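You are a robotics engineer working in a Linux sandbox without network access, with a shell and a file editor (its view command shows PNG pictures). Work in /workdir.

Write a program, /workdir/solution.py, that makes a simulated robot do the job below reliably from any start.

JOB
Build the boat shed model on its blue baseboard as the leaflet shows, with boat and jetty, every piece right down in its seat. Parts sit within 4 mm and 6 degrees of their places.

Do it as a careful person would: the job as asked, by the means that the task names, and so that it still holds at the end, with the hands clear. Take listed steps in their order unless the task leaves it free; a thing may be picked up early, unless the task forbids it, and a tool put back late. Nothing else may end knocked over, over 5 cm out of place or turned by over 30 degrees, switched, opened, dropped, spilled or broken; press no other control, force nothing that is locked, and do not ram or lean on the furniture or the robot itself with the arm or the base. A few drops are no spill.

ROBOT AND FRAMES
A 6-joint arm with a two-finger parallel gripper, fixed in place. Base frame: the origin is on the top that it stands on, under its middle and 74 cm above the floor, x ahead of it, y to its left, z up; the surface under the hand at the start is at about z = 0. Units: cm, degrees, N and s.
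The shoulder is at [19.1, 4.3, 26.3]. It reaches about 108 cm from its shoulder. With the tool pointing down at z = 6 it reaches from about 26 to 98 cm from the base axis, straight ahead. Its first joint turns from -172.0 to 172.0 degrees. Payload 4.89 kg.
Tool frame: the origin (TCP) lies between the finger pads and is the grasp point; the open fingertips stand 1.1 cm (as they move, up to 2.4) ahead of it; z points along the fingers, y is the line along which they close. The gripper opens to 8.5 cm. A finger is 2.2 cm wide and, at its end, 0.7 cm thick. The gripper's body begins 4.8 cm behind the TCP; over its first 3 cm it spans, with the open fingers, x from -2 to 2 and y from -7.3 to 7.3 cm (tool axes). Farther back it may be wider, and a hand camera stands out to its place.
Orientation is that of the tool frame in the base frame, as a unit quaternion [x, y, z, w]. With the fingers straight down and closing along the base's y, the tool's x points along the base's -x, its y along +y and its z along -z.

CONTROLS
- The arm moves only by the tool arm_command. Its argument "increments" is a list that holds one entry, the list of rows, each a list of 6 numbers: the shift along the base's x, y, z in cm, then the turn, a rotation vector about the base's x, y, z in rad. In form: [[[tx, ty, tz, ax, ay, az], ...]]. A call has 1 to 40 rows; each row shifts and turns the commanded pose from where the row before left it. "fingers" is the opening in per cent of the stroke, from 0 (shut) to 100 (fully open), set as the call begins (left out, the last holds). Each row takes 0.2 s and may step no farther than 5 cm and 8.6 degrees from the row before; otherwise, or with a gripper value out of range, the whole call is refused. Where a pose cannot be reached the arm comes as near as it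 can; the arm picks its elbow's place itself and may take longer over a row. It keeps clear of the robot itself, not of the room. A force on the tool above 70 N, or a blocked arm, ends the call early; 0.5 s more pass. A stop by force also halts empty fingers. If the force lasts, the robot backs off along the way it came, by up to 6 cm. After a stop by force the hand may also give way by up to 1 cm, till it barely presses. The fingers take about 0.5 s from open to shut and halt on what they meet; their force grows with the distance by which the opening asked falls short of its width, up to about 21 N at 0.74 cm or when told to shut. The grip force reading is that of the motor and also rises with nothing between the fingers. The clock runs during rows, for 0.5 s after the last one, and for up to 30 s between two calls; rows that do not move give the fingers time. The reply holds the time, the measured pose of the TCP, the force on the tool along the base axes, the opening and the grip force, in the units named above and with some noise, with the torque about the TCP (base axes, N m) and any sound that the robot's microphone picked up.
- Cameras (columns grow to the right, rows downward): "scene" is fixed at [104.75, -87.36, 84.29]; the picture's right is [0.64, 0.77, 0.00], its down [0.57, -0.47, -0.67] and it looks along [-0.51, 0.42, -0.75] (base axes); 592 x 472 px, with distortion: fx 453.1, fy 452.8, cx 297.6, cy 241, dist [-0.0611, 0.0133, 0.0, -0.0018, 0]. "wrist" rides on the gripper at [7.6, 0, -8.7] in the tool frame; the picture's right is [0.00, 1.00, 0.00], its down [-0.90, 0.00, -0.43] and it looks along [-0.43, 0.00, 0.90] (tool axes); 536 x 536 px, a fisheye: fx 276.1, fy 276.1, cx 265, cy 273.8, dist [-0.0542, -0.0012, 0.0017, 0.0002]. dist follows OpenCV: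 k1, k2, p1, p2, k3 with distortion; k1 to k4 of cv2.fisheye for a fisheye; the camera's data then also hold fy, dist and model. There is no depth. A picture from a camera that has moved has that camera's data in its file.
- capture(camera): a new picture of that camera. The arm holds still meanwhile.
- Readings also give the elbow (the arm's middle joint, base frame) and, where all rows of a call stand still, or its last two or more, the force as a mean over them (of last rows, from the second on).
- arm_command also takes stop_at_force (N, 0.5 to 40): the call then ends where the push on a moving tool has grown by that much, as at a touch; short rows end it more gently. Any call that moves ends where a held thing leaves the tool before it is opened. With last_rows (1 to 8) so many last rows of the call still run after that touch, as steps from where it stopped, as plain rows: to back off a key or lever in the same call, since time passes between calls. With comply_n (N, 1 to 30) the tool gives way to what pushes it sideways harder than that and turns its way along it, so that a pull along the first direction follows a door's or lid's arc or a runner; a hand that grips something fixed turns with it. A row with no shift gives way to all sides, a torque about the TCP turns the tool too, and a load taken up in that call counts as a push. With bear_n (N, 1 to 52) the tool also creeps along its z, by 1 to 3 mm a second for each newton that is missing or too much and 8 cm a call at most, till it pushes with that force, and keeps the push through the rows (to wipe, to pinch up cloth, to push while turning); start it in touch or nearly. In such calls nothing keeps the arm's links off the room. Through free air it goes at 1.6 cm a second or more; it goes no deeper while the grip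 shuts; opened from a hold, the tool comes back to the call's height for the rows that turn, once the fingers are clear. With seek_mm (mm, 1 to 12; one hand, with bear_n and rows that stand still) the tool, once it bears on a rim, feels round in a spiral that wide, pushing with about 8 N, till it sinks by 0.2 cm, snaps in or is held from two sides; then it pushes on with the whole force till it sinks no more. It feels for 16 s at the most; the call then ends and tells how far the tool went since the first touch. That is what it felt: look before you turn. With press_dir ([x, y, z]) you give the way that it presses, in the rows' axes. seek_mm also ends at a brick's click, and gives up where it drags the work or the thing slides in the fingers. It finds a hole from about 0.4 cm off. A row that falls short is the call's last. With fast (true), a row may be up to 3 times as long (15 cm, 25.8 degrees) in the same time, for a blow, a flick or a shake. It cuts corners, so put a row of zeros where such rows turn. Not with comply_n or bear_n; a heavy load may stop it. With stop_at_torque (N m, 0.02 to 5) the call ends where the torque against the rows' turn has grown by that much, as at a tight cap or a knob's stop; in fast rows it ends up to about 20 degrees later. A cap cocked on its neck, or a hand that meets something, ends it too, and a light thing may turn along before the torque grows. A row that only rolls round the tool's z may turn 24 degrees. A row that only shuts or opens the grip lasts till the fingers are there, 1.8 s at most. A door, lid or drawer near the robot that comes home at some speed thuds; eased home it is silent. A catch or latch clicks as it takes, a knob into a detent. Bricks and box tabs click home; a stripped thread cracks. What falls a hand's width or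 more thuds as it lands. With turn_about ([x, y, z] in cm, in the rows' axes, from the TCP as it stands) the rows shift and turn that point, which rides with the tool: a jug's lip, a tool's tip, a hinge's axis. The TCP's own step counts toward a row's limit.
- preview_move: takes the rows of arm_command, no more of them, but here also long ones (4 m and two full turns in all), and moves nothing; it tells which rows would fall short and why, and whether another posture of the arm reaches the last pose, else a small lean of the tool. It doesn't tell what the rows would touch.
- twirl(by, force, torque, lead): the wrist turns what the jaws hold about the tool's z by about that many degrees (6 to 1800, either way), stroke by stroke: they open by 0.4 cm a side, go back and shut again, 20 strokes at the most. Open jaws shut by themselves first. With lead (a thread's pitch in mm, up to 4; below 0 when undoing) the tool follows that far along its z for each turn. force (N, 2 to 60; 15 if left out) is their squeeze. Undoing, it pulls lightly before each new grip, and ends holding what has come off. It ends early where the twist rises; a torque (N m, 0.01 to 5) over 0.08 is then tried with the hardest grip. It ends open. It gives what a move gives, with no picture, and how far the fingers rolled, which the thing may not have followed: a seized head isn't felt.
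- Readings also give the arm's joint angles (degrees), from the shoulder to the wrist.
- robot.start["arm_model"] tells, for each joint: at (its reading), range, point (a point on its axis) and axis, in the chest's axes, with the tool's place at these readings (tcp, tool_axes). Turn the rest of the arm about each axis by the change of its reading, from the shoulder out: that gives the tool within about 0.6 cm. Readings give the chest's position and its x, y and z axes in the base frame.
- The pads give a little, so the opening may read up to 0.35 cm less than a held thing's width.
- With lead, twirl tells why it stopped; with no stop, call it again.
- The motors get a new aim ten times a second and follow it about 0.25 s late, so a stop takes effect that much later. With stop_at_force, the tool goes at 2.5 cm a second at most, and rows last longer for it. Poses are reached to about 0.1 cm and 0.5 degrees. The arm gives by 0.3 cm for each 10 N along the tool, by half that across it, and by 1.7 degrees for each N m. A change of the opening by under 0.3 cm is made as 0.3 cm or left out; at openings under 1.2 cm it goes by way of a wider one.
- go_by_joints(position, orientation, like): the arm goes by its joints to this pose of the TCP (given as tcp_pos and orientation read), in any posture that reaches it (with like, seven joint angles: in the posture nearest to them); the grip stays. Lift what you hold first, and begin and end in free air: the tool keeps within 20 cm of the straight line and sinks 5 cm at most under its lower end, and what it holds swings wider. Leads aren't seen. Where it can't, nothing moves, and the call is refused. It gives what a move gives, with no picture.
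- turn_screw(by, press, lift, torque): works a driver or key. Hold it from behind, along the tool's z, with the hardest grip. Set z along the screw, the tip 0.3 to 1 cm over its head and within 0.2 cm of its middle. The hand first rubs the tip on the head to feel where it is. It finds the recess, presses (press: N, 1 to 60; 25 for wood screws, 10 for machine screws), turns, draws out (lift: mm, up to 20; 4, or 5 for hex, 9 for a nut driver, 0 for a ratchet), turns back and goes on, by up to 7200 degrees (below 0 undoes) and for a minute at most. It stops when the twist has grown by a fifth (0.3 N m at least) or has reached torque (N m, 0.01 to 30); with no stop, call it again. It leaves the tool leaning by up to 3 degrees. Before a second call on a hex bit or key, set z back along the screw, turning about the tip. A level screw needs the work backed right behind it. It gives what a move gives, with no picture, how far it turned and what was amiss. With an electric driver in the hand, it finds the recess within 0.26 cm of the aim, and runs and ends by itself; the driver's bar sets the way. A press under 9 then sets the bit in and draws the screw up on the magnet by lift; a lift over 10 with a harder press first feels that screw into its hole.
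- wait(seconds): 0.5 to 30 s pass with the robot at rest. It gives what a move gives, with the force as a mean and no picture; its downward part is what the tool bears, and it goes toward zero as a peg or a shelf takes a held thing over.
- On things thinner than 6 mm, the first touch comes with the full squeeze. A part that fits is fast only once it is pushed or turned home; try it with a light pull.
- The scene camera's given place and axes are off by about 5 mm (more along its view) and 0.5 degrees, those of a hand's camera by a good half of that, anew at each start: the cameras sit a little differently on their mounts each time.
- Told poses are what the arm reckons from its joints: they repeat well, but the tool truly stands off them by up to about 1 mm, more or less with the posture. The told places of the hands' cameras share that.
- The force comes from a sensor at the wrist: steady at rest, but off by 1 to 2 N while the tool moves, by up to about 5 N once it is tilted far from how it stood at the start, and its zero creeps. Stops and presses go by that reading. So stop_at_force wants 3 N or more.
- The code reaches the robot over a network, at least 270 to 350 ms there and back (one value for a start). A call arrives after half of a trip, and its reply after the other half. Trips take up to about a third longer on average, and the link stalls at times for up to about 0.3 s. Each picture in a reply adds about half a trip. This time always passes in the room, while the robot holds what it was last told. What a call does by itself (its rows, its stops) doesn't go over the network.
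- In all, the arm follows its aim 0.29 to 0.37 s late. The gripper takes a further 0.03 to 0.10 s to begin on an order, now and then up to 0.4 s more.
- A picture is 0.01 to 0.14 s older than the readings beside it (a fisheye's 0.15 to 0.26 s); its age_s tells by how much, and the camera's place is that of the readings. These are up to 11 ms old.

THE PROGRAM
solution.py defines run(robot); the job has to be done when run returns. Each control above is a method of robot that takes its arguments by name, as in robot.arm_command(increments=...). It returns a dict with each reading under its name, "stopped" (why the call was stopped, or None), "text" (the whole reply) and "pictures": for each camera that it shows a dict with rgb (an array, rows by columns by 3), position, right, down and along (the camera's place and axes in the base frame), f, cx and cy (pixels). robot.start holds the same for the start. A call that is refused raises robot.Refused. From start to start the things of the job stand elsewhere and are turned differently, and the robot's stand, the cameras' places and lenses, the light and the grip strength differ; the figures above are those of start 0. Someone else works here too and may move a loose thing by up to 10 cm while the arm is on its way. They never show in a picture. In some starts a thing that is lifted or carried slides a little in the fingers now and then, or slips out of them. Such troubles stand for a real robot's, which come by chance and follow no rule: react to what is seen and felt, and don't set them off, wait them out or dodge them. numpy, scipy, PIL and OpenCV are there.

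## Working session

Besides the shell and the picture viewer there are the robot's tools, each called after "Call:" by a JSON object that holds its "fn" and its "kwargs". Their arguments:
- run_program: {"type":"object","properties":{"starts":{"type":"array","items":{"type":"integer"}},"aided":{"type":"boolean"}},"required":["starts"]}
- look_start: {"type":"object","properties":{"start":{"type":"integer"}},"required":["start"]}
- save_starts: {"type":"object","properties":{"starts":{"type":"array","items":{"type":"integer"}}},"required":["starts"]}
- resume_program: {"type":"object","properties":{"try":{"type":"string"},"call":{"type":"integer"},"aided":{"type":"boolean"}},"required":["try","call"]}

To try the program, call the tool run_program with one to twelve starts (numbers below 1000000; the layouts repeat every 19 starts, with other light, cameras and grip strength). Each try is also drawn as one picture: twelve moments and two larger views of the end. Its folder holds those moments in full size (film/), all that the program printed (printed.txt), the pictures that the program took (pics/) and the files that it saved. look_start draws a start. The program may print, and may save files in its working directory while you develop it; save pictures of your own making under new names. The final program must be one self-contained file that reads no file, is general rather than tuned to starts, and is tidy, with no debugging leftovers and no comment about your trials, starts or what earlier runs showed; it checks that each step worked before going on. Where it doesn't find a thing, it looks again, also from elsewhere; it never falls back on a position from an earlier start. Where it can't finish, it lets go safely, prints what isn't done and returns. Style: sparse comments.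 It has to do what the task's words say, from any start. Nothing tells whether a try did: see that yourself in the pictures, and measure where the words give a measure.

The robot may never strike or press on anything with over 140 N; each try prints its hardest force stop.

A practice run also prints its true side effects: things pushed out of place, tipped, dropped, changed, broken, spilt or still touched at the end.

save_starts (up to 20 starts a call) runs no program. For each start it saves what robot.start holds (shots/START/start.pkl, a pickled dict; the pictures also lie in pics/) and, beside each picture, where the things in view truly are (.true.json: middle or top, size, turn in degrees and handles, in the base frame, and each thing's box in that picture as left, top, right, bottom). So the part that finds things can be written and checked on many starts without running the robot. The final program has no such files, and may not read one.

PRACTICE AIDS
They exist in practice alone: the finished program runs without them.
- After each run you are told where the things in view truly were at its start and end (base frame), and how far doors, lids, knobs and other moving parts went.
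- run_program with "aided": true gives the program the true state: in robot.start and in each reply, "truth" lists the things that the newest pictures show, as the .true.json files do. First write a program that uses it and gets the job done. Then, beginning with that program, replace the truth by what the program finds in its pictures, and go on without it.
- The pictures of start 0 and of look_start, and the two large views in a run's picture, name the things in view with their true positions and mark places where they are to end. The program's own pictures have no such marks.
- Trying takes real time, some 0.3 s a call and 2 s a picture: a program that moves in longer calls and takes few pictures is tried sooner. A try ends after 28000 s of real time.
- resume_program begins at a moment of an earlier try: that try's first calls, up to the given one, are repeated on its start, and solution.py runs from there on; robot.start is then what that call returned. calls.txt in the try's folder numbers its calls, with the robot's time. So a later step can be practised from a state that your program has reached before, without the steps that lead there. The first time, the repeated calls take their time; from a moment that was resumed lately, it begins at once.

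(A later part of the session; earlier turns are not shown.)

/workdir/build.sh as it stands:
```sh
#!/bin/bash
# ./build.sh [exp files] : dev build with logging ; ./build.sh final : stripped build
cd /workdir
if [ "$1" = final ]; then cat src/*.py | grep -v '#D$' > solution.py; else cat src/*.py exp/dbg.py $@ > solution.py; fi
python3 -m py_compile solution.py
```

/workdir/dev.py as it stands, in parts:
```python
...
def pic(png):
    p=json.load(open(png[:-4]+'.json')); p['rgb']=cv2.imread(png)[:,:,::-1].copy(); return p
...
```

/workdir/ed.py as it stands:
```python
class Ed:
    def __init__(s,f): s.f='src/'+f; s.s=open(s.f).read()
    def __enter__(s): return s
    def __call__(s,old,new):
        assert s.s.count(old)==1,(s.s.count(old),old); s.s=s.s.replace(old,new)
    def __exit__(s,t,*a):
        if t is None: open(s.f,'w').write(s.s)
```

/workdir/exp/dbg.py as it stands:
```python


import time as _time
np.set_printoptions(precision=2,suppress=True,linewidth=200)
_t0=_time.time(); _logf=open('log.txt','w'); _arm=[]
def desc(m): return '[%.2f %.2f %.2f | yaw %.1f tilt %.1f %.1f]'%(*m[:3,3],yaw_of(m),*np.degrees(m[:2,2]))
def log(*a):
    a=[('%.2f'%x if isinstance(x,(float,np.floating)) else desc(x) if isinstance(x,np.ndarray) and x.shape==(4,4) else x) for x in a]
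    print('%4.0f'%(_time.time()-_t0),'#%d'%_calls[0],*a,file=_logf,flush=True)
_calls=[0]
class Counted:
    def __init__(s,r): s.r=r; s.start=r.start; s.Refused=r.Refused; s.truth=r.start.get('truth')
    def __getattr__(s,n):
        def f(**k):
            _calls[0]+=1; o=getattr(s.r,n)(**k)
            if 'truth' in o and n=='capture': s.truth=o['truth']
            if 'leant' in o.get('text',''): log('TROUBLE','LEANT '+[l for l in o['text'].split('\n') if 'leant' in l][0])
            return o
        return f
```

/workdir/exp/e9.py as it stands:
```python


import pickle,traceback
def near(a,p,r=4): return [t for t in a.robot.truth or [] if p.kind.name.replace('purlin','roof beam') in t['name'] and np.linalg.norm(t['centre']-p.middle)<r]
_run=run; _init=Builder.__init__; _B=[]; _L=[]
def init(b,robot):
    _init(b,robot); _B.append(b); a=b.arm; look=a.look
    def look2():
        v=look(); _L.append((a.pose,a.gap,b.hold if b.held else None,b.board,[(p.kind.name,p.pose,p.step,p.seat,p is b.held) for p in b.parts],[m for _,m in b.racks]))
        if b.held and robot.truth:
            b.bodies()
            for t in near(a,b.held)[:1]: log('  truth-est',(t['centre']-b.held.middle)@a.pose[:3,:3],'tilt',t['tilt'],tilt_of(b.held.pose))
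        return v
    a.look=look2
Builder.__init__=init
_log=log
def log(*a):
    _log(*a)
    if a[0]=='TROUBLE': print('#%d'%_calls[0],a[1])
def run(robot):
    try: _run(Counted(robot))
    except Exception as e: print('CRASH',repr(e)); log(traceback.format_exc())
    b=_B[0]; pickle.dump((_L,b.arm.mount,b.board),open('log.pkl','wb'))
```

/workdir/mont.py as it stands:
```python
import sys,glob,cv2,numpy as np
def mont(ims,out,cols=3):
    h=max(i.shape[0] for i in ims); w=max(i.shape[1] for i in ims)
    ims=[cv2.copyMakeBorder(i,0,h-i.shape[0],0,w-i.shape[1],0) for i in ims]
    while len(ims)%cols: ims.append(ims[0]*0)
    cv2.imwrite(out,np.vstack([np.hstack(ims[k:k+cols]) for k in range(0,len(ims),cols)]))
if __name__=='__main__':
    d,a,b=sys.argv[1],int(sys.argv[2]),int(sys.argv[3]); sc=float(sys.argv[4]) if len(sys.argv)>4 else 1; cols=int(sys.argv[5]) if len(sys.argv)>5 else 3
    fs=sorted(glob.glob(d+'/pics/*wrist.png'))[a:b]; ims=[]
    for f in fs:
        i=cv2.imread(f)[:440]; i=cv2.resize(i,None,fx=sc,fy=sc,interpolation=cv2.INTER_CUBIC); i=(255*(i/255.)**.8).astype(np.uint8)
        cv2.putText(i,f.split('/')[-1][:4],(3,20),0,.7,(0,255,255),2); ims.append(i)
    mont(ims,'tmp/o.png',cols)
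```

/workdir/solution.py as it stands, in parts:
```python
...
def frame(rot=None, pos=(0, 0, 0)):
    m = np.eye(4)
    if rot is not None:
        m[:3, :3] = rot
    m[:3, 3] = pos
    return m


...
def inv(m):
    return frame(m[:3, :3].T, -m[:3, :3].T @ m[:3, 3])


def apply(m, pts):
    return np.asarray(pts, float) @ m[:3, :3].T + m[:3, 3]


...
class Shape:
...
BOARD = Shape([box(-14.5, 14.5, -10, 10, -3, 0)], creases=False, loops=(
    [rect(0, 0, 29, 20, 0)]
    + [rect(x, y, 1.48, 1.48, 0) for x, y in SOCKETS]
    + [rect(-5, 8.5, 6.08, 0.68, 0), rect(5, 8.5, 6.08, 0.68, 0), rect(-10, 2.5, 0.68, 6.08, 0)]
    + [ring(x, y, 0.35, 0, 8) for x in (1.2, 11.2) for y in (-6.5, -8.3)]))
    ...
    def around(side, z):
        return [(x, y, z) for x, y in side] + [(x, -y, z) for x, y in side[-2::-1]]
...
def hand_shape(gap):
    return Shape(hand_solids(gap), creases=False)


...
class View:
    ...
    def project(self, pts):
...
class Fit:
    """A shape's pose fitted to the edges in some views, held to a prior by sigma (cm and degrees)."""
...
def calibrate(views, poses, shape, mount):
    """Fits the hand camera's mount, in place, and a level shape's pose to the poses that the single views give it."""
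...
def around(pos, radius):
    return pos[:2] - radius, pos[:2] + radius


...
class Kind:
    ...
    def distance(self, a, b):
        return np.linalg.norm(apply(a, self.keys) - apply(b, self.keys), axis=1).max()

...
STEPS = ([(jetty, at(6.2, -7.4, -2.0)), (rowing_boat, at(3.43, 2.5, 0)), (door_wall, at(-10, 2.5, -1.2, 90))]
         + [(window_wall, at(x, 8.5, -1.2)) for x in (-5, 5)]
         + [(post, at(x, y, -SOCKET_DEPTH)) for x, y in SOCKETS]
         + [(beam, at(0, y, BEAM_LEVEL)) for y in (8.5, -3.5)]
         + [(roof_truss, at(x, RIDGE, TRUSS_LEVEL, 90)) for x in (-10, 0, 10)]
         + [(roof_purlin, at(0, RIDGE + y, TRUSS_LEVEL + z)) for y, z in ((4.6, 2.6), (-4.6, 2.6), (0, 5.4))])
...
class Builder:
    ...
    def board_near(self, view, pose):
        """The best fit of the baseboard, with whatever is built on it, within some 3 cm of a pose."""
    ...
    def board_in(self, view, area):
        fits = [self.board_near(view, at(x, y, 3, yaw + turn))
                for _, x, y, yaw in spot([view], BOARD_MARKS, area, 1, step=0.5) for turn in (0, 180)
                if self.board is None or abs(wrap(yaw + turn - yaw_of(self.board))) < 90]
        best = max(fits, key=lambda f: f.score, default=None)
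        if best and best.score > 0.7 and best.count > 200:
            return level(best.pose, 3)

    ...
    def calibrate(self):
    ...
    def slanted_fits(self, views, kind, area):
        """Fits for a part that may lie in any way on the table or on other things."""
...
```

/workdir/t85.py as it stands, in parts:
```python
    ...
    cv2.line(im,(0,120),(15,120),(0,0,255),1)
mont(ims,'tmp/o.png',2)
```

Call:
{"fn": "run_program", "kwargs": {"starts": [147,148,149,150,151,152,153,154,155,156,157,158]}}

```text
start 147: the program ran to its end; ended at 1115 s after 550 calls; force stops 0; side effects: none; picture: runs/039_start147/film.png
truly, at the start (base frame, cm): boat shed baseboard middle [38.6, -50.5, 1.9], turned 135.0 degrees; model post middle [52.5, -75.0, 6.2], turned 135.0 degrees; model post middle [49.2, -71.7, 6.2], turned 135.0 degrees; model post middle [45.9, -68.4, 6.2], turned 135.0 degrees; model post middle [55.9, -71.6, 6.2], turned 135.0 degrees; model post middle [52.6, -68.3, 6.2], turned 135.0 degrees; model post middle [49.3, -65.0, 6.2], turned 135.0 degrees; model window wall middle [65.8, -55.2, 4.7], turned 135.0 degrees; model window wall middle [62.2, -58.7, 4.7], turned 135.0 degrees; model door wall middle [58.7, -62.2, 4.7], turned 135.0 degrees; model rowing boat middle [63.9, -82.7, 1.2], turned 107.0 degrees; model jetty middle [73.7, -76.3, 1.9], turned -14.0 degrees; model wall beam middle [52.5, -37.1, 0.6], turned 131.0 degrees; model wall beam middle [45.8, -37.1, 0.6], turned 135.0 degrees; model roof truss middle [19.4, -35.0, 3.8], turned 135.0 degrees; model roof truss middle [15.6, -31.1, 3.8], turned 135.0 degrees
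truly, at the end (base frame, cm): boat shed baseboard middle [38.6, -50.5, 1.9], turned 135.0 degrees; model post middle [33.9, -41.0, 6.8], turned 135.0 degrees; model post middle [48.2, -55.1, 6.8], turned 45.0 degrees; model post middle [32.6, -56.6, 6.8], turned 135.0 degrees; model post middle [41.0, -48.0, 6.8], turned -135.0 degrees; model post middle [25.5, -49.6, 6.8], turned 135.0 degrees; model post middle [39.7, -63.6, 6.8], turned 135.0 degrees; model window wall middle [29.0, -53.1, 6.0], turned 135.0 degrees; model window wall middle [36.1, -60.1, 6.0], turned 135.0 degrees; model door wall middle [44.0, -59.3, 6.0], turned 45.0 degrees; model rowing boat middle [34.4, -49.9, 4.2], turned 135.0 degrees; model jetty middle [39.4, -40.9, 2.9], turned 136.0 degrees; model wall beam middle [41.0, -48.0, 11.1], turned 135.0 degrees; model wall beam middle [32.6, -56.6, 11.1], turned 135.0 degrees; model roof truss middle [44.0, -59.4, 15.0], turned 135.0 degrees; model roof truss middle [36.8, -52.3, 15.0], turned 135.0 degrees
The boat shed is built.

start 148: the program ran to its end; ended at 1263 s after 600 calls; force stops 0; side effects: none; picture: runs/039_start148/film.png
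truly, at the start (base frame, cm): boat shed baseboard middle [32.0, -49.7, 1.9], turned 134.0 degrees; model post middle [52.6, -75.0, 6.2], turned 135.0 degrees; model post middle [49.2, -71.7, 6.2], turned 135.0 degrees; model post middle [45.9, -68.4, 6.2], turned 135.0 degrees; model post middle [56.0, -71.6, 6.2], turned 135.0 degrees; model post middle [52.6, -68.3, 6.2], turned 135.0 degrees; model post middle [49.3, -65.0, 6.2], turned 135.0 degrees; model window wall middle [65.8, -55.1, 4.7], turned 135.0 degrees; model window wall middle [62.2, -58.7, 4.7], turned 135.0 degrees; model door wall middle [58.7, -62.2, 4.7], turned 135.0 degrees; model rowing boat middle [63.1, -80.3, 1.2], turned 88.0 degrees; model jetty middle [78.5, -70.4, 1.9], turned -11.0 degrees; model wall beam middle [65.2, -45.3, 0.6], turned 134.0 degrees; model wall beam middle [51.0, -40.7, 0.6], turned 130.0 degrees; model roof truss middle [19.5, -35.0, 3.8], turned 135.0 degrees; model roof truss middle [15.6, -31.1, 3.8], turned 135.0 degrees
truly, at the end (base frame, cm): boat shed baseboard middle [32.0, -49.7, 1.9], turned 134.0 degrees; model post middle [27.5, -40.1, 6.8], turned 134.0 degrees; model post middle [26.0, -55.7, 6.8], turned 135.0 degrees; model post middle [19.0, -48.5, 6.8], turned 135.0 degrees; model post middle [33.0, -62.8, 6.8], turned 134.0 degrees; model window wall middle [22.5, -52.1, 6.0], turned 135.0 degrees; model window wall middle [29.5, -59.2, 6.0], turned 134.0 degrees; model door wall middle [37.3, -58.6, 6.0], turned 44.0 degrees; model rowing boat middle [27.9, -49.0, 4.2], turned 134.0 degrees; model jetty middle [32.9, -40.1, 2.9], turned -45.0 degrees; model wall beam middle [34.5, -47.3, 11.1], turned 134.0 degrees; model wall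 beam middle [26.0, -55.6, 11.1], turned 134.0 degrees; model roof truss middle [37.3, -58.6, 15.0], turned 135.0 degrees; model roof truss middle [30.2, -51.5, 15.0], turned 134.0 degrees; model roof truss middle [23.2, -44.4, 15.0], turned 135.0 degrees; model roof beam middle [27.0, -54.7, 15.2], turned 135.0 degrees
The boat shed is built.

start 149: the program ran to its end; ended at 1302 s after 597 calls; force stops 0; side effects: none; picture: runs/039_start149/film.png
truly, at the start (base frame, cm): boat shed baseboard middle [34.4, -50.2, 1.9], turned 143.0 degrees; model post middle [52.5, -75.0, 6.2], turned 135.0 degrees; model post middle [49.2, -71.7, 6.2], turned 135.0 degrees; model post middle [45.9, -68.4, 6.2], turned 135.0 degrees; model post middle [55.9, -71.6, 6.2], turned 135.0 degrees; model post middle [52.6, -68.3, 6.2], turned 135.0 degrees; model post middle [49.3, -65.0, 6.2], turned 135.0 degrees; model window wall middle [65.8, -55.2, 4.7], turned 135.0 degrees; model window wall middle [62.2, -58.7, 4.7], turned 135.0 degrees; model door wall middle [58.7, -62.2, 4.7], turned 135.0 degrees; model rowing boat middle [67.7, -82.9, 1.2], turned -147.0 degrees; model jetty middle [71.9, -68.4, 1.9], turned 46.0 degrees; model wall beam middle [50.7, -32.9, 0.6], turned 131.0 degrees; model wall beam middle [45.9, -37.5, 0.6], turned 144.0 degrees; model roof truss middle [19.4, -35.0, 3.8], turned 135.0 degrees; model roof truss middle [15.6, -31.1, 3.8], turned 135.0 degrees
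truly, at the end (base frame, cm): boat shed baseboard middle [34.4, -50.2, 1.9], turned 143.0 degrees; model post middle [28.6, -41.4, 6.8], turned 143.0 degrees; model post middle [44.5, -53.5, 6.8], turned 53.0 degrees; model post middle [29.3, -57.0, 6.8], turned 142.0 degrees; model post middle [36.6, -47.4, 6.8], turned 143.0 degrees; model post middle [37.2, -63.0, 6.8], turned 143.0 degrees; model window wall middle [25.3, -53.9, 6.0], turned 143.0 degrees; model window wall middle [33.3, -60.0, 6.0], turned 142.0 degrees; model door wall middle [40.9, -58.3, 6.0], turned 53.0 degrees; model rowing boat middle [30.2, -50.1, 4.2], turned 142.0 degrees; model jetty middle [34.0, -40.6, 2.9], turned -37.0 degrees; model wall beam middle [36.5, -47.4, 11.1], turned 143.0 degrees; model wall beam middle [29.3, -56.9, 11.1], turned 143.0 degrees; model roof truss middle [40.9, -58.2, 15.0], turned 143.0 degrees; model roof truss middle [32.9, -52.2, 15.0], turned 143.0 degrees; model roof truss middle [24.9, -46.2, 15.0], turned 143.0 degrees
The boat shed is built.

start 150: the program ran to its end; ended at 1465 s after 695 calls; force stops 0; side effects: none; picture: runs/039_start150/film.png
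truly, at the start (base frame, cm): boat shed baseboard middle [34.7, -49.1, 1.9], turned 138.0 degrees; model post middle [52.5, -75.0, 6.2], turned 135.0 degrees; model post middle [49.2, -71.7, 6.2], turned 135.0 degrees; model post middle [45.9, -68.4, 6.2], turned 135.0 degrees; model post middle [55.9, -71.6, 6.2], turned 135.0 degrees; model post middle [52.6, -68.3, 6.2], turned 135.0 degrees; model post middle [49.3, -65.0, 6.2], turned 135.0 degrees; model window wall middle [65.8, -55.2, 4.7], turned 135.0 degrees; model window wall middle [62.2, -58.7, 4.7], turned 135.0 degrees; model door wall middle [58.7, -62.2, 4.7], turned 135.0 degrees; model rowing boat middle [55.4, -89.1, 1.2], turned 92.0 degrees; model jetty middle [69.3, -77.8, 1.9], turned -167.0 degrees; model wall beam middle [57.1, -39.1, 0.6], turned -32.0 degrees; model wall beam middle [45.0, -38.2, 0.6], turned 127.0 degrees; model roof truss middle [19.4, -35.0, 3.8], turned 135.0 degrees; model roof truss middle [15.6, -31.1, 3.8], turned 135.0 degrees
truly, at the end (base frame, cm): boat shed baseboard middle [34.7, -49.1, 1.9], turned 138.0 degrees; model post middle [29.6, -39.7, 6.8], turned 138.0 degrees; model post middle [44.4, -53.2, 6.8], turned 48.0 degrees; model post middle [28.9, -55.3, 6.8], turned 137.0 degrees; model post middle [37.0, -46.5, 6.8], turned -132.0 degrees; model post middle [21.5, -48.6, 6.8], turned 137.0 degrees; model post middle [36.3, -62.1, 6.8], turned 137.0 degrees; model window wall middle [25.2, -52.0, 6.0], turned 138.0 degrees; model window wall middle [32.6, -58.7, 6.0], turned 137.0 degrees; model door wall middle [40.4, -57.6, 6.0], turned 48.0 degrees; model rowing boat middle [30.5, -48.6, 4.2], turned 137.0 degrees; model jetty middle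 [35.1, -39.4, 2.9], turned 137.0 degrees; model wall beam middle [37.0, -46.5, 11.1], turned -42.0 degrees; model wall beam middle [28.9, -55.4, 11.1], turned 138.0 degrees; model roof truss middle [40.4, -57.7, 15.0], turned 138.0 degrees; model roof truss middle [33.0, -51.0, 15.0], turned 138.0 degrees
The boat shed is built.

start 151: the program ran to its end; ended at 1280 s after 581 calls; force stops 0; side effects: none; picture: runs/039_start151/film.png
truly, at the start (base frame, cm): boat shed baseboard middle [35.1, -50.7, 1.9], turned 127.0 degrees; model post middle [52.6, -75.0, 6.2], turned 135.0 degrees; model post middle [49.2, -71.7, 6.2], turned 135.0 degrees; model post middle [45.9, -68.4, 6.2], turned 135.0 degrees; model post middle [56.0, -71.6, 6.2], turned 135.0 degrees; model post middle [52.6, -68.3, 6.2], turned 135.0 degrees; model post middle [49.3, -65.0, 6.2], turned 135.0 degrees; model window wall middle [65.8, -55.1, 4.7], turned 135.0 degrees; model window wall middle [62.2, -58.7, 4.7], turned 135.0 degrees; model door wall middle [58.7, -62.2, 4.7], turned 135.0 degrees; model rowing boat middle [45.6, -88.0, 1.2], turned -174.0 degrees; model jetty middle [68.5, -74.5, 1.9], turned 177.0 degrees; model wall beam middle [54.7, -40.5, 0.6], turned 135.0 degrees; model wall beam middle [45.3, -38.1, 0.6], turned 127.0 degrees; model roof truss middle [19.5, -35.0, 3.8], turned 135.0 degrees; model roof truss middle [15.6, -31.1, 3.8], turned 135.0 degrees
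truly, at the end (base frame, cm): boat shed baseboard middle [35.1, -50.7, 1.9], turned 127.0 degrees; model post middle [31.8, -40.7, 6.8], turned 128.0 degrees; model post middle [43.9, -56.6, 6.8], turned 37.0 degrees; model post middle [28.3, -55.9, 6.8], turned 127.0 degrees; model post middle [37.9, -48.6, 6.8], turned -143.0 degrees; model post middle [22.3, -48.0, 6.8], turned 127.0 degrees; model post middle [34.4, -63.9, 6.8], turned 127.0 degrees; model window wall middle [25.3, -52.0, 6.0], turned 128.0 degrees; model window wall middle [31.4, -59.9, 6.0], turned 127.0 degrees; model door wall middle [39.2, -60.2, 6.0], turned 37.0 degrees; model rowing boat middle [31.0, -49.6, 4.2], turned 127.0 degrees; model jetty middle [37.2, -41.3, 2.9], turned -53.0 degrees; model wall beam middle [37.8, -48.6, 11.1], turned 127.0 degrees; model wall beam middle [28.4, -55.9, 11.1], turned 128.0 degrees; model roof truss middle [39.2, -60.2, 15.0], turned 127.0 degrees; model roof truss middle [33.1, -52.3, 15.0], turned 127.0 degrees
The boat shed is built.

start 152: the program ran to its end; ended at 1135 s after 528 calls; force stops 0; side effects: none; picture: runs/039_start152/film.png
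truly, at the start (base frame, cm): boat shed baseboard middle [35.9, -50.8, 1.9], turned 128.0 degrees; model post middle [52.5, -75.0, 6.2], turned 135.0 degrees; model post middle [49.2, -71.7, 6.2], turned 135.0 degrees; model post middle [45.9, -68.4, 6.2], turned 135.0 degrees; model post middle [55.9, -71.6, 6.2], turned 135.0 degrees; model post middle [52.6, -68.3, 6.2], turned 135.0 degrees; model post middle [49.3, -65.0, 6.2], turned 135.0 degrees; model window wall middle [65.8, -55.2, 4.7], turned 135.0 degrees; model window wall middle [62.2, -58.7, 4.7], turned 135.0 degrees; model door wall middle [58.7, -62.2, 4.7], turned 135.0 degrees; model rowing boat middle [57.1, -81.1, 1.2], turned 32.0 degrees; model jetty middle [68.8, -73.7, 1.9], turned -7.0 degrees; model wall beam middle [51.6, -33.9, 0.6], turned 132.0 degrees; model wall beam middle [47.7, -36.8, 0.6], turned 132.0 degrees; model roof truss middle [19.4, -35.0, 3.8], turned 135.0 degrees; model roof truss middle [15.6, -31.1, 3.8], turned 135.0 degrees
truly, at the end (base frame, cm): boat shed baseboard middle [35.9, -50.8, 1.9], turned 128.0 degrees; model post middle [32.6, -40.7, 6.8], turned 128.0 degrees; model post middle [44.8, -56.6, 6.8], turned 38.0 degrees; model post middle [29.2, -56.0, 6.8], turned 128.0 degrees; model post middle [38.7, -48.7, 6.8], turned -142.0 degrees; model post middle [23.0, -48.1, 6.8], turned 128.0 degrees; model post middle [35.3, -63.9, 6.8], turned 128.0 degrees; model window wall middle [26.1, -52.0, 6.0], turned 128.0 degrees; model window wall middle [32.2, -60.0, 6.0], turned 128.0 degrees; model door wall middle [40.0, -60.3, 6.0], turned 38.0 degrees; model rowing boat middle [31.8, -49.7, 4.2], turned 127.0 degrees; model jetty middle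 [38.0, -41.4, 2.9], turned 128.0 degrees; model wall beam middle [38.7, -48.7, 11.1], turned 128.0 degrees; model wall beam middle [29.1, -56.0, 11.1], turned 128.0 degrees; model roof truss middle [40.0, -60.3, 15.0], turned 128.0 degrees; model roof truss middle [33.9, -52.4, 15.0], turned 128.0 degrees
The boat shed is built.

start 153: the program ran to its end; ended at 1123 s after 532 calls; force stops 0; side effects: none; picture: runs/039_start153/film.png
truly, at the start (base frame, cm): boat shed baseboard middle [35.3, -51.2, 1.9], turned 137.0 degrees; model post middle [52.6, -75.0, 6.2], turned 135.0 degrees; model post middle [49.2, -71.7, 6.2], turned 135.0 degrees; model post middle [45.9, -68.4, 6.2], turned 135.0 degrees; model post middle [56.0, -71.6, 6.2], turned 135.0 degrees; model post middle [52.6, -68.3, 6.2], turned 135.0 degrees; model post middle [49.3, -65.0, 6.2], turned 135.0 degrees; model window wall middle [65.8, -55.1, 4.7], turned 135.0 degrees; model window wall middle [62.2, -58.7, 4.7], turned 135.0 degrees; model door wall middle [58.7, -62.2, 4.7], turned 135.0 degrees; model rowing boat middle [55.3, -86.8, 1.2], turned -51.0 degrees; model jetty middle [69.7, -81.9, 1.9], turned -99.0 degrees; model wall beam middle [56.2, -40.5, 0.6], turned 138.0 degrees; model wall beam middle [43.3, -37.8, 0.6], turned 126.0 degrees; model roof truss middle [19.5, -35.0, 3.8], turned 135.0 degrees; model roof truss middle [15.6, -31.1, 3.8], turned 135.0 degrees
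truly, at the end (base frame, cm): boat shed baseboard middle [35.3, -51.2, 1.9], turned 137.0 degrees; model post middle [45.0, -55.5, 6.8], turned 47.0 degrees; model post middle [29.4, -57.3, 6.8], turned 136.0 degrees; model post middle [37.7, -48.6, 6.8], turned 137.0 degrees; model post middle [22.2, -50.5, 6.8], turned 137.0 degrees; model post middle [36.7, -64.2, 6.8], turned 136.0 degrees; model window wall middle [25.8, -53.9, 6.0], turned 137.0 degrees; model window wall middle [33.1, -60.8, 6.0], turned 136.0 degrees; model door wall middle [40.8, -59.9, 6.0], turned 47.0 degrees; model rowing boat middle [31.0, -50.6, 4.2], turned 136.0 degrees; model jetty middle [35.8, -41.5, 2.9], turned -44.0 degrees; model wall beam middle [37.7, -48.7, 11.1], turned 137.0 degrees; model wall beam middle [29.4, -57.4, 11.1], turned 137.0 degrees; model roof truss middle [40.8, -59.8, 15.0], turned 137.0 degrees; model roof truss middle [33.6, -53.0, 15.0], turned 137.0 degrees; model roof truss middle [26.3, -46.1, 15.0], turned 137.0 degrees
The boat shed is built.

start 154: the program ran to its end; ended at 1218 s after 575 calls; force stops 0; side effects: none; picture: runs/039_start154/film.png
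truly, at the start (base frame, cm): boat shed baseboard middle [32.6, -49.2, 1.9], turned 140.0 degrees; model post middle [52.6, -75.0, 6.2], turned 135.0 degrees; model post middle [49.2, -71.7, 6.2], turned 135.0 degrees; model post middle [45.9, -68.4, 6.2], turned 135.0 degrees; model post middle [56.0, -71.6, 6.2], turned 135.0 degrees; model post middle [52.6, -68.3, 6.2], turned 135.0 degrees; model post middle [49.3, -65.0, 6.2], turned 135.0 degrees; model window wall middle [65.8, -55.1, 4.7], turned 135.0 degrees; model window wall middle [62.2, -58.7, 4.7], turned 135.0 degrees; model door wall middle [58.7, -62.2, 4.7], turned 135.0 degrees; model rowing boat middle [59.2, -82.4, 1.2], turned -71.0 degrees; model jetty middle [71.4, -72.9, 1.9], turned -143.0 degrees; model wall beam middle [52.3, -35.7, 0.6], turned 132.0 degrees; model wall beam middle [43.6, -37.8, 0.6], turned 131.0 degrees; model roof truss middle [19.5, -35.0, 3.8], turned 135.0 degrees; model roof truss middle [15.6, -31.1, 3.8], turned 135.0 degrees
truly, at the end (base frame, cm): boat shed baseboard middle [32.6, -49.2, 1.9], turned 140.0 degrees; model post middle [27.2, -40.1, 6.8], turned 140.0 degrees; model post middle [42.5, -53.0, 6.8], turned 50.0 degrees; model post middle [27.1, -55.8, 6.8], turned 140.0 degrees; model post middle [34.8, -46.6, 6.8], turned 140.0 degrees; model post middle [19.4, -49.3, 6.8], turned 140.0 degrees; model post middle [34.7, -62.2, 6.8], turned 140.0 degrees; model window wall middle [23.2, -52.5, 6.0], turned 140.0 degrees; model window wall middle [30.9, -59.0, 6.0], turned 140.0 degrees; model door wall middle [38.6, -57.6, 6.0], turned 49.0 degrees; model rowing boat middle [28.4, -49.0, 4.2], turned 140.0 degrees; model jetty middle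 [32.6, -39.6, 2.9], turned -40.0 degrees; model wall beam middle [34.8, -46.6, 11.1], turned 140.0 degrees; model wall beam middle [27.1, -55.8, 11.1], turned 140.0 degrees; model roof truss middle [38.6, -57.6, 15.0], turned 140.0 degrees; model roof truss middle [30.9, -51.2, 15.0], turned 140.0 degrees
The boat shed is built.

start 155: the program ran to its end; ended at 1392 s after 659 calls; force stops 0; side effects: none; picture: runs/039_start155/film.png
truly, at the start (base frame, cm): boat shed baseboard middle [31.8, -49.3, 1.9], turned 133.0 degrees; model post middle [52.6, -75.0, 6.2], turned 135.0 degrees; model post middle [49.2, -71.7, 6.2], turned 135.0 degrees; model post middle [45.9, -68.4, 6.2], turned 135.0 degrees; model post middle [56.0, -71.6, 6.2], turned 135.0 degrees; model post middle [52.6, -68.3, 6.2], turned 135.0 degrees; model post middle [49.3, -65.0, 6.2], turned 135.0 degrees; model window wall middle [65.8, -55.1, 4.7], turned 135.0 degrees; model window wall middle [62.2, -58.7, 4.7], turned 135.0 degrees; model door wall middle [58.7, -62.2, 4.7], turned 135.0 degrees; model rowing boat middle [60.8, -81.5, 1.2], turned -171.0 degrees; model jetty middle [79.0, -71.5, 1.9], turned 0.0 degrees; model wall beam middle [44.5, -41.9, 0.6], turned 130.0 degrees; model wall beam middle [47.9, -37.0, 0.6], turned 136.0 degrees; model roof truss middle [19.5, -35.0, 3.8], turned 135.0 degrees; model roof truss middle [15.6, -31.1, 3.8], turned 135.0 degrees
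truly, at the end (base frame, cm): boat shed baseboard middle [31.8, -49.3, 1.9], turned 133.0 degrees; model post middle [27.5, -39.6, 6.8], turned 133.0 degrees; model post middle [41.2, -54.2, 6.8], turned 43.0 degrees; model post middle [25.6, -55.1, 6.8], turned 133.0 degrees; model post middle [34.3, -46.9, 6.8], turned 134.0 degrees; model post middle [18.7, -47.8, 6.8], turned 133.0 degrees; model post middle [32.4, -62.4, 6.8], turned 133.0 degrees; model window wall middle [22.2, -51.5, 6.0], turned 133.0 degrees; model window wall middle [29.0, -58.8, 6.0], turned 133.0 degrees; model door wall middle [36.8, -58.3, 6.0], turned 43.0 degrees; model rowing boat middle [27.7, -48.5, 4.2], turned 133.0 degrees; model jetty middle [32.9, -39.7, 2.9], turned -47.0 degrees; model wall beam middle [25.6, -55.2, 11.1], turned 133.0 degrees; model wall beam middle [34.4, -46.9, 11.1], turned 133.0 degrees; model roof truss middle [36.8, -58.3, 15.0], turned 133.0 degrees; model roof truss middle [30.0, -51.0, 15.0], turned 133.0 degrees
The boat shed is built.

start 156: the program ran to its end; ended at 1236 s after 585 calls; force stops 0; side effects: none; picture: runs/039_start156/film.png
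truly, at the start (base frame, cm): boat shed baseboard middle [35.3, -51.2, 1.9], turned 131.0 degrees; model post middle [52.5, -75.0, 6.2], turned 135.0 degrees; model post middle [49.2, -71.7, 6.2], turned 135.0 degrees; model post middle [45.9, -68.4, 6.2], turned 135.0 degrees; model post middle [55.9, -71.6, 6.2], turned 135.0 degrees; model post middle [52.6, -68.3, 6.2], turned 135.0 degrees; model post middle [49.3, -65.0, 6.2], turned 135.0 degrees; model window wall middle [65.8, -55.2, 4.7], turned 135.0 degrees; model window wall middle [62.2, -58.7, 4.7], turned 135.0 degrees; model door wall middle [58.7, -62.2, 4.7], turned 135.0 degrees; model rowing boat middle [63.2, -79.8, 1.2], turned 19.0 degrees; model jetty middle [80.6, -68.8, 1.9], turned -42.0 degrees; model wall beam middle [51.0, -34.2, 0.6], turned 133.0 degrees; model wall beam middle [47.2, -37.0, 0.6], turned 137.0 degrees; model roof truss middle [19.4, -35.0, 3.8], turned 135.0 degrees; model roof truss middle [15.6, -31.1, 3.8], turned 135.0 degrees
truly, at the end (base frame, cm): boat shed baseboard middle [35.3, -51.2, 1.9], turned 131.0 degrees; model post middle [31.3, -41.4, 6.8], turned 131.0 degrees; model post middle [44.5, -56.5, 6.8], turned 41.0 degrees; model post middle [28.9, -56.9, 6.8], turned 131.0 degrees; model post middle [37.9, -48.9, 6.8], turned -139.0 degrees; model post middle [22.3, -49.3, 6.8], turned 131.0 degrees; model post middle [35.5, -64.4, 6.8], turned 131.0 degrees; model window wall middle [25.6, -53.1, 6.0], turned 131.0 degrees; model window wall middle [32.2, -60.6, 6.0], turned 131.0 degrees; model door wall middle [40.0, -60.4, 6.0], turned 41.0 degrees; model rowing boat middle [31.1, -50.3, 4.2], turned 131.0 degrees; model jetty middle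 [36.7, -41.7, 2.9], turned -49.0 degrees; model wall beam middle [37.9, -49.0, 11.1], turned 131.0 degrees; model wall beam middle [28.8, -56.9, 11.1], turned 131.0 degrees; model roof truss middle [40.0, -60.4, 15.0], turned 131.0 degrees; model roof truss middle [33.4, -52.9, 15.0], turned 131.0 degrees
The boat shed is built.

start 157: the program ran to its end; ended at 1377 s after 628 calls; force stops 0; side effects: none; picture: runs/039_start157/film.png
truly, at the start (base frame, cm): boat shed baseboard middle [32.2, -48.2, 1.9], turned 132.0 degrees; model post middle [52.6, -75.0, 6.2], turned 135.0 degrees; model post middle [49.2, -71.7, 6.2], turned 135.0 degrees; model post middle [45.9, -68.4, 6.2], turned 135.0 degrees; model post middle [56.0, -71.6, 6.2], turned 135.0 degrees; model post middle [52.6, -68.3, 6.2], turned 135.0 degrees; model post middle [49.3, -65.0, 6.2], turned 135.0 degrees; model window wall middle [65.8, -55.1, 4.7], turned 135.0 degrees; model window wall middle [62.2, -58.7, 4.7], turned 135.0 degrees; model door wall middle [58.7, -62.2, 4.7], turned 135.0 degrees; model rowing boat middle [60.6, -87.6, 1.2], turned -148.0 degrees; model jetty middle [77.3, -65.2, 1.9], turned 59.0 degrees; model wall beam middle [56.5, -41.1, 0.6], turned 136.0 degrees; model wall beam middle [49.7, -41.3, 0.6], turned 129.0 degrees; model roof truss middle [19.5, -35.0, 3.8], turned 135.0 degrees; model roof truss middle [15.6, -31.1, 3.8], turned 135.0 degrees
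truly, at the end (base frame, cm): boat shed baseboard middle [32.2, -48.2, 1.9], turned 132.0 degrees; model post middle [28.0, -38.4, 6.8], turned 132.0 degrees; model post middle [25.9, -53.9, 6.8], turned 132.0 degrees; model post middle [34.8, -45.8, 6.8], turned 132.0 degrees; model post middle [19.1, -46.5, 6.8], turned -138.0 degrees; model post middle [32.7, -61.3, 6.8], turned 132.0 degrees; model window wall middle [22.5, -50.2, 6.0], turned 133.0 degrees; model window wall middle [29.3, -57.6, 6.0], turned 132.0 degrees; model door wall middle [37.1, -57.2, 6.0], turned 42.0 degrees; model rowing boat middle [28.0, -47.4, 4.2], turned 132.0 degrees; model jetty middle [33.4, -38.6, 2.9], turned -47.0 degrees; model wall beam middle [34.7, -45.8, 11.1], turned 132.0 degrees; model wall beam middle [25.9, -53.9, 11.1], turned 132.0 degrees; model roof truss middle [37.1, -57.2, 15.0], turned 133.0 degrees; model roof truss middle [30.3, -49.9, 15.0], turned 133.0 degrees; model roof truss middle [23.6, -42.5, 15.0], turned 132.0 degrees
The boat shed is built.

start 158: the program ran to its end; ended at 1183 s after 553 calls; force stops 0; side effects: none; picture: runs/039_start158/film.png
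truly, at the start (base frame, cm): boat shed baseboard middle [38.0, -50.8, 1.9], turned 131.0 degrees; model post middle [52.6, -75.0, 6.2], turned 135.0 degrees; model post middle [49.2, -71.7, 6.2], turned 135.0 degrees; model post middle [45.9, -68.4, 6.2], turned 135.0 degrees; model post middle [56.0, -71.6, 6.2], turned 135.0 degrees; model post middle [52.6, -68.3, 6.2], turned 135.0 degrees; model post middle [49.3, -65.0, 6.2], turned 135.0 degrees; model window wall middle [65.8, -55.1, 4.7], turned 135.0 degrees; model window wall middle [62.2, -58.7, 4.7], turned 135.0 degrees; model door wall middle [58.7, -62.2, 4.7], turned 135.0 degrees; model rowing boat middle [49.9, -84.6, 1.2], turned -29.0 degrees; model jetty middle [70.4, -71.6, 1.9], turned -131.0 degrees; model wall beam middle [48.8, -38.4, 0.6], turned 129.0 degrees; model wall beam middle [46.7, -24.6, 0.6], turned 136.0 degrees; model roof truss middle [19.5, -35.0, 3.8], turned 135.0 degrees; model roof truss middle [15.6, -31.1, 3.8], turned 135.0 degrees
truly, at the end (base frame, cm): boat shed baseboard middle [38.0, -50.8, 1.9], turned 131.0 degrees; model post middle [34.1, -40.9, 6.8], turned 131.0 degrees; model post middle [47.2, -56.1, 6.8], turned 41.0 degrees; model post middle [31.5, -56.3, 6.8], turned 130.0 degrees; model post middle [40.6, -48.5, 6.8], turned 131.0 degrees; model post middle [25.0, -48.8, 6.8], turned 131.0 degrees; model post middle [38.0, -63.9, 6.8], turned 131.0 degrees; model window wall middle [28.3, -52.6, 6.0], turned 130.0 degrees; model window wall middle [34.8, -60.1, 6.0], turned 131.0 degrees; model door wall middle [42.6, -60.0, 6.0], turned 40.0 degrees; model rowing boat middle [33.8, -49.8, 4.2], turned 131.0 degrees; model jetty middle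 [39.6, -41.3, 2.9], turned 131.0 degrees; model wall beam middle [31.5, -56.3, 11.1], turned 131.0 degrees; model wall beam middle [40.6, -48.5, 11.1], turned 131.0 degrees; model roof truss middle [42.6, -60.0, 15.0], turned 131.0 degrees; model roof truss middle [36.1, -52.4, 15.0], turned 131.0 degrees
The boat shed is built.
```

```bash
cd /workdir; cp solution.py final_039.py; ls runs/039_start147/pics | tail -4; sed -n 25,52p dev.py; cat runs/039_start147/pics/$(ls runs/039_start147/pics | grep json | tail -1) | head -c 700
```

```text
598_wrist.json
598_wrist.png
601_wrist.json
601_wrist.png
    im=cv2.remap(v.img,uv[...,0],uv[...,1],cv2.INTER_CUBIC).clip(0,255)[:,:,::-1]; im=(255*(im/255.)**gam).astype(np.uint8).copy()
    for x in np.arange(np.ceil(xr[0]),xr[1],step):
        for y in np.arange(np.ceil(yr[0]),yr[1],step):
            cv2.circle(im,(int(round((x-xr[0])/res)),int(round((yr[1]-y)/res))),1,(0,0,255) if (x%5 or y%5) else (0,255,255),-1)
        cv2.putText(im,'%g'%x,(int((x-xr[0])/res)-8,12),0,.4,(255,255,255),1)
    for y in np.arange(np.ceil(yr[0]),yr[1],step): cv2.putText(im,'%g'%y,(2,int((yr[1]-y)/res)+4),0,.4,(255,255,255),1)
    return im
XZ=frame(np.array([[1,0,0],[0,0,-1],[0,1,0.]]))
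num=lambda f:(int(os.path.basename(f).split('_')[0]),f)
class _B: parts=[]; board=None; board_near=Builder.board_near
near_board=_B().board_near
def load_views(d,recal=True):
    log,mount,board=pickle.load(open(d+'/log.pkl','rb'))[:3]
    fs=sorted(glob.glob(d+'/pics/*wrist.png'),key=num)[1:]
    vs=[]
    for f,(p,g,*more) in zip(fs,log):
        v=View(pic(f),mount,[(hand_shape(round(g,1)),p)]); v.tool=p; v.more=more; v.name=num(f)[0]; vs.append(v)
    if recal and len(log[0])>3 and os.path.exists(d+"/log.txt"):
        mount[:]=np.eye(4); calibrate(vs[1:5],[near_board(v,log[1][3]).pose for v in vs[1:5]],BOARD,mount)
    return vs,board
def call_views(d):
    vs,board=load_views(d)
    calls=[int(l.split()[0]) for l in open(d+'/calls.txt') if 'capture' in l]
    allp=sorted(glob.glob(d+'/pics/*.png'),key=num)[2:]
    m={num(f)[0]:c for c,f in zip(calls,allp) if f.endswith('wrist.png')}
    return {m[v.name]:v for v in vs}
{"position": [52.89, -52.97, 36.7], "right": [-0.131, -0.9914, 0.0013], "down": [-0.8967, 0.119, 0.4262], "along": [-0.4227, 0.0547, -0.9046], "f": 276.1, "cx": 265.0, "cy": 273.8, "fy": 276.1, "dist": [-0.0542, -0.0012, 0.0017, 0.0002], "model": "fisheye", "age_s": 0.229}
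```

```bash
cd /workdir; ./build.sh exp/e9.py; cp solution.py tmp/devsol.py; head -8 dev.py; ./build.sh final; cmp solution.py final_039.py; cat > t90.py <<'E'
# independent end check of unaided runs: free fits of purlins and trusses in the last four wrist pictures
from dev import *
import dev
g=Builder.slanted_fits.__globals__; g['log']=lambda *a:None
CAM=frame(np.array([[0,1,0],[-0.9,0,-0.43],[-0.43,0,0.9]]).T,(7.6,0,-8.7))
ims=[]
for d in sys.argv[1:]:
    fs=sorted(glob.glob(d+'/pics/*wrist.png'),key=num)[1:]; mount=np.eye(4)
    def mk(f):
        v=View(pic(f),mount); v.blockers=[(hand_shape(8.5),v.told@inv(CAM))]; return v
    first=mk(fs[0]); b=Builder.__new__(Builder); b.parts=[]; b.board=None
    board=b.board_in(first,around(first.told[:3,3],40)); cal=[mk(f) for f in fs[1:5]]
    board,rms=calibrate(cal,[b.board_near(v,board).pose for v in cal],BOARD,mount)
    vs=[mk(f) for f in fs[-4:]]
    bodies=[(k.shape,board@s) for k,s in STEPS]
    board=Fit(vs,BOARD,board,(1,1,.1,.15,.15,2),bodies,(.8,.8,0,0,0,2)).pose
    bodies=[(k.shape,board@s) for k,s in STEPS]; out=[]
    for i in range(13,19):
        k,s=STEPS[i]; others=bodies[:i]+bodies[i+1:]+[(BOARD,board)]
        f=Fit(vs,k.shape,board@s,(.5,.5,.5,2,2,2),others,(.5,.5,.7,1.5,1.5,1.5))
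        out.append('%.2f(%.2f)'%(k.distance(f.pose,board@s),f.score))
    print(d[5:],'trusses',*out[:3],'purlins',*out[3:],flush=True)
    v=max(vs,key=lambda v:abs((inv(board)@v.pose)[0,3])); c=v.project(apply(board,np.array([[0,2.,10]])))[0].astype(int)
    im=v.img[max(0,c[1]-120):c[1]+120,max(0,c[0]-140):c[0]+140,::-1]; im=cv2.resize((255*(im/255)**.75).astype(np.uint8),(448,384),interpolation=cv2.INTER_CUBIC)
    cv2.putText(im,d.split('start')[1],(3,20),0,.7,(0,255,255),2); ims.append(im)
mont(ims,'tmp/o.png',4)
E
OMP_NUM_THREADS=1 python3 t90.py runs/039_start*
```

```text
import json,glob,pickle,sys,os
src="".join(open(f).read() for f in sorted(glob.glob("/workdir/src/*.py")))
log=lambda *a: print(*[("%.2f"%x if isinstance(x,(float,np.floating)) else desc(x) if isinstance(x,np.ndarray) and x.shape==(4,4) else x) for x in a])
exec(compile(src,'core','exec'))
np.set_printoptions(precision=3,suppress=True,linewidth=160)
from mont import mont
def pic(png):
    p=json.load(open(png[:-4]+'.json')); p['rgb']=cv2.imread(png)[:,:,::-1].copy(); return p
039_start147 trusses 0.11(0.78) 0.10(0.87) 0.10(0.85) purlins 0.11(0.91) 0.18(0.87) 0.14(0.92)
039_start148 trusses 0.06(0.80) 0.08(0.86) 0.10(0.81) purlins 0.10(0.93) 0.14(0.82) 0.13(0.92)
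039_start149 trusses 0.06(0.82) 0.07(0.88) 0.08(0.83) purlins 0.06(0.84) 0.13(0.85) 0.12(0.89)
039_start150 trusses 0.09(0.76) 0.09(0.84) 0.11(0.81) purlins 0.13(0.83) 0.17(0.86) 0.16(0.85)
039_start151 trusses 0.06(0.85) 0.06(0.88) 0.07(0.87) purlins 0.10(0.85) 0.12(0.90) 0.11(0.91)
039_start152 trusses 0.07(0.85) 0.06(0.83) 0.06(0.84) purlins 0.06(0.78) 0.11(0.85) 0.11(0.88)
039_start153 trusses 0.06(0.83) 0.08(0.88) 0.07(0.84) purlins 0.10(0.90) 0.09(0.86) 0.09(0.89)
039_start154 trusses 0.11(0.75) 0.09(0.79) 0.07(0.78) purlins 0.08(0.80) 0.15(0.85) 0.10(0.83)
039_start155 trusses 0.07(0.78) 0.06(0.84) 0.07(0.78) purlins 0.08(0.94) 0.08(0.83) 0.09(0.88)
039_start156 trusses 0.06(0.79) 0.07(0.86) 0.07(0.87) purlins 0.12(0.91) 0.12(0.91) 0.13(0.85)
039_start157 trusses 0.05(0.82) 0.07(0.85) 0.07(0.82) purlins 0.08(0.94) 0.13(0.82) 0.12(0.90)
039_start158 trusses 0.13(0.75) 0.10(0.77) 0.07(0.80) purlins 0.09(0.84) 0.15(0.80) 0.16(0.85)
```

View /workdir/tmp/o.png

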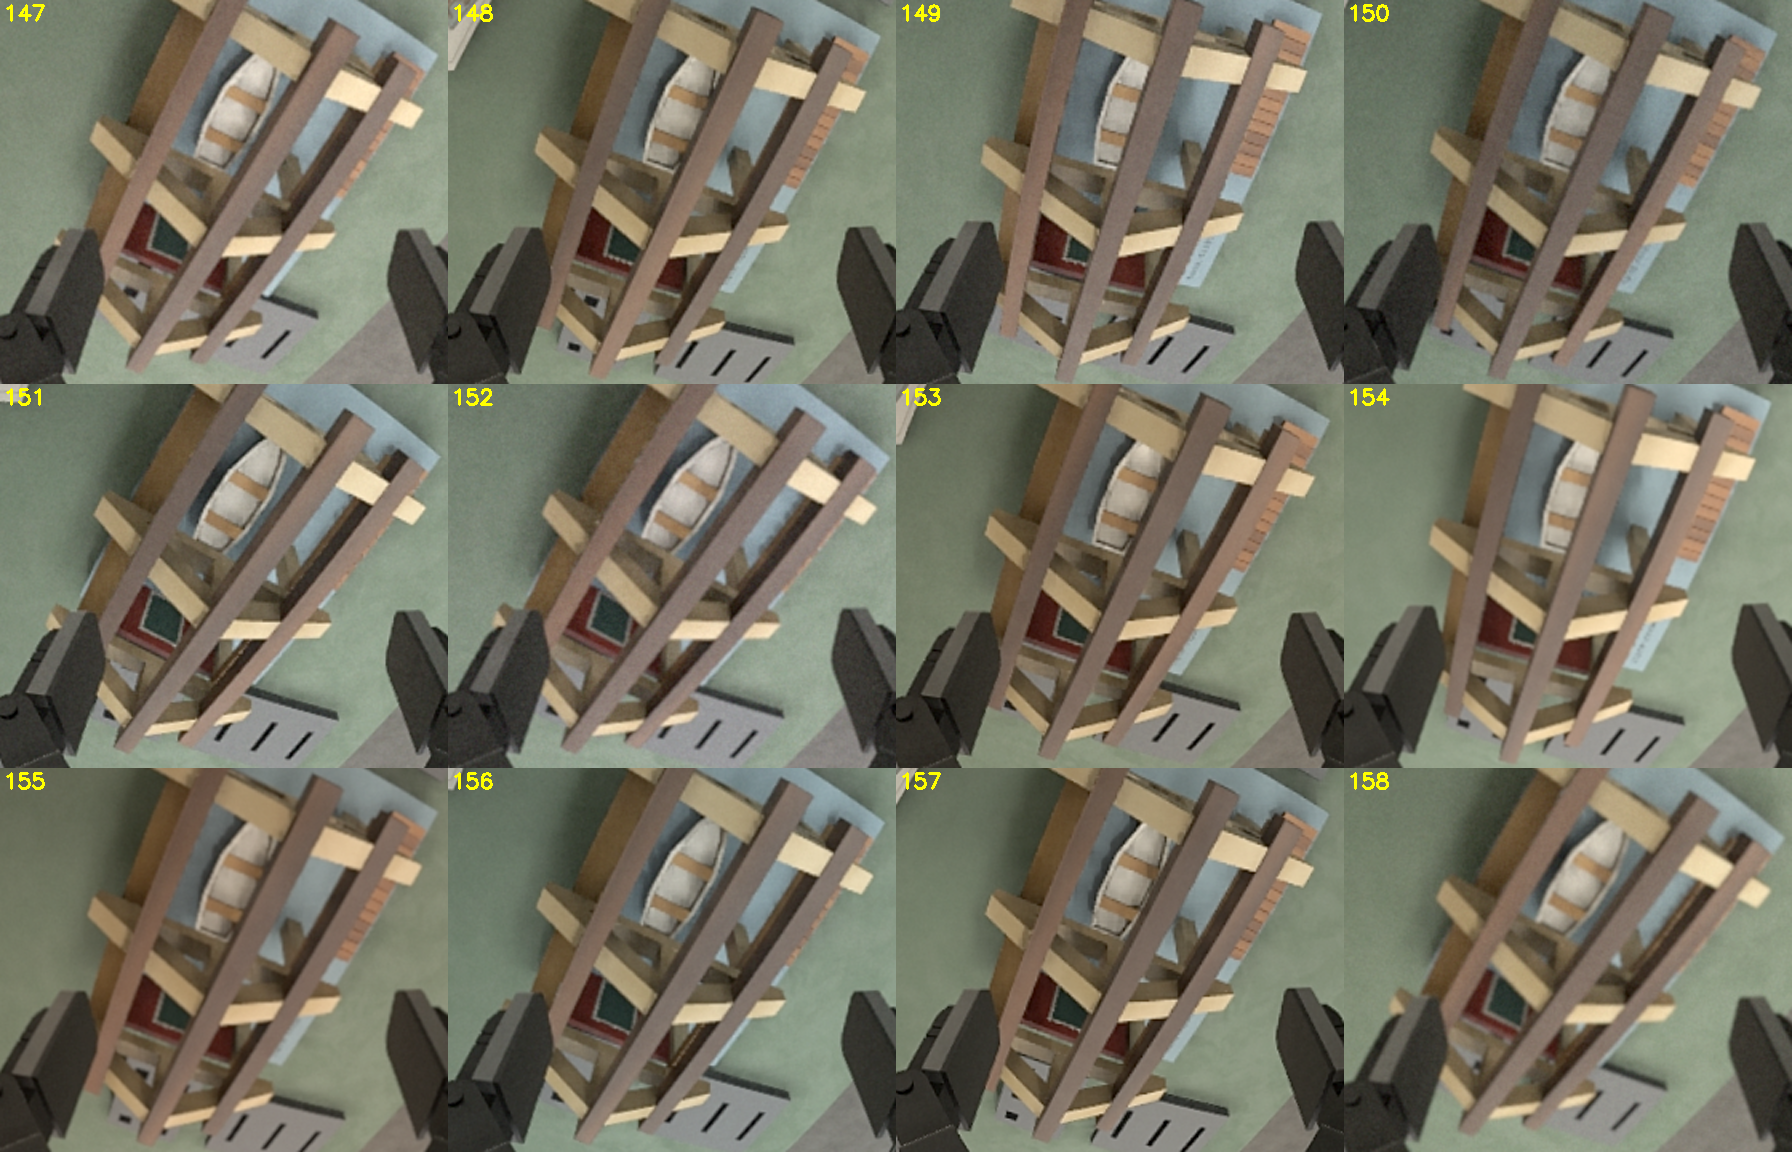

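```bash
cd /workdir; python3 - <<'E'
from ed import Ed
with Ed('f_job.py') as r:
    r('''                if self.setbacks > 12:
                    raise
''','''                if self.setbacks > 12:
                    raise
                print(f"Setback: {failure}.")
''')
E
./build.sh final; python3 chk.py; diff solution.py final_039.py
```

```text
unused def run
1930 lines
[]
1893d1892
<                 print(f"Setback: {failure}.")
```

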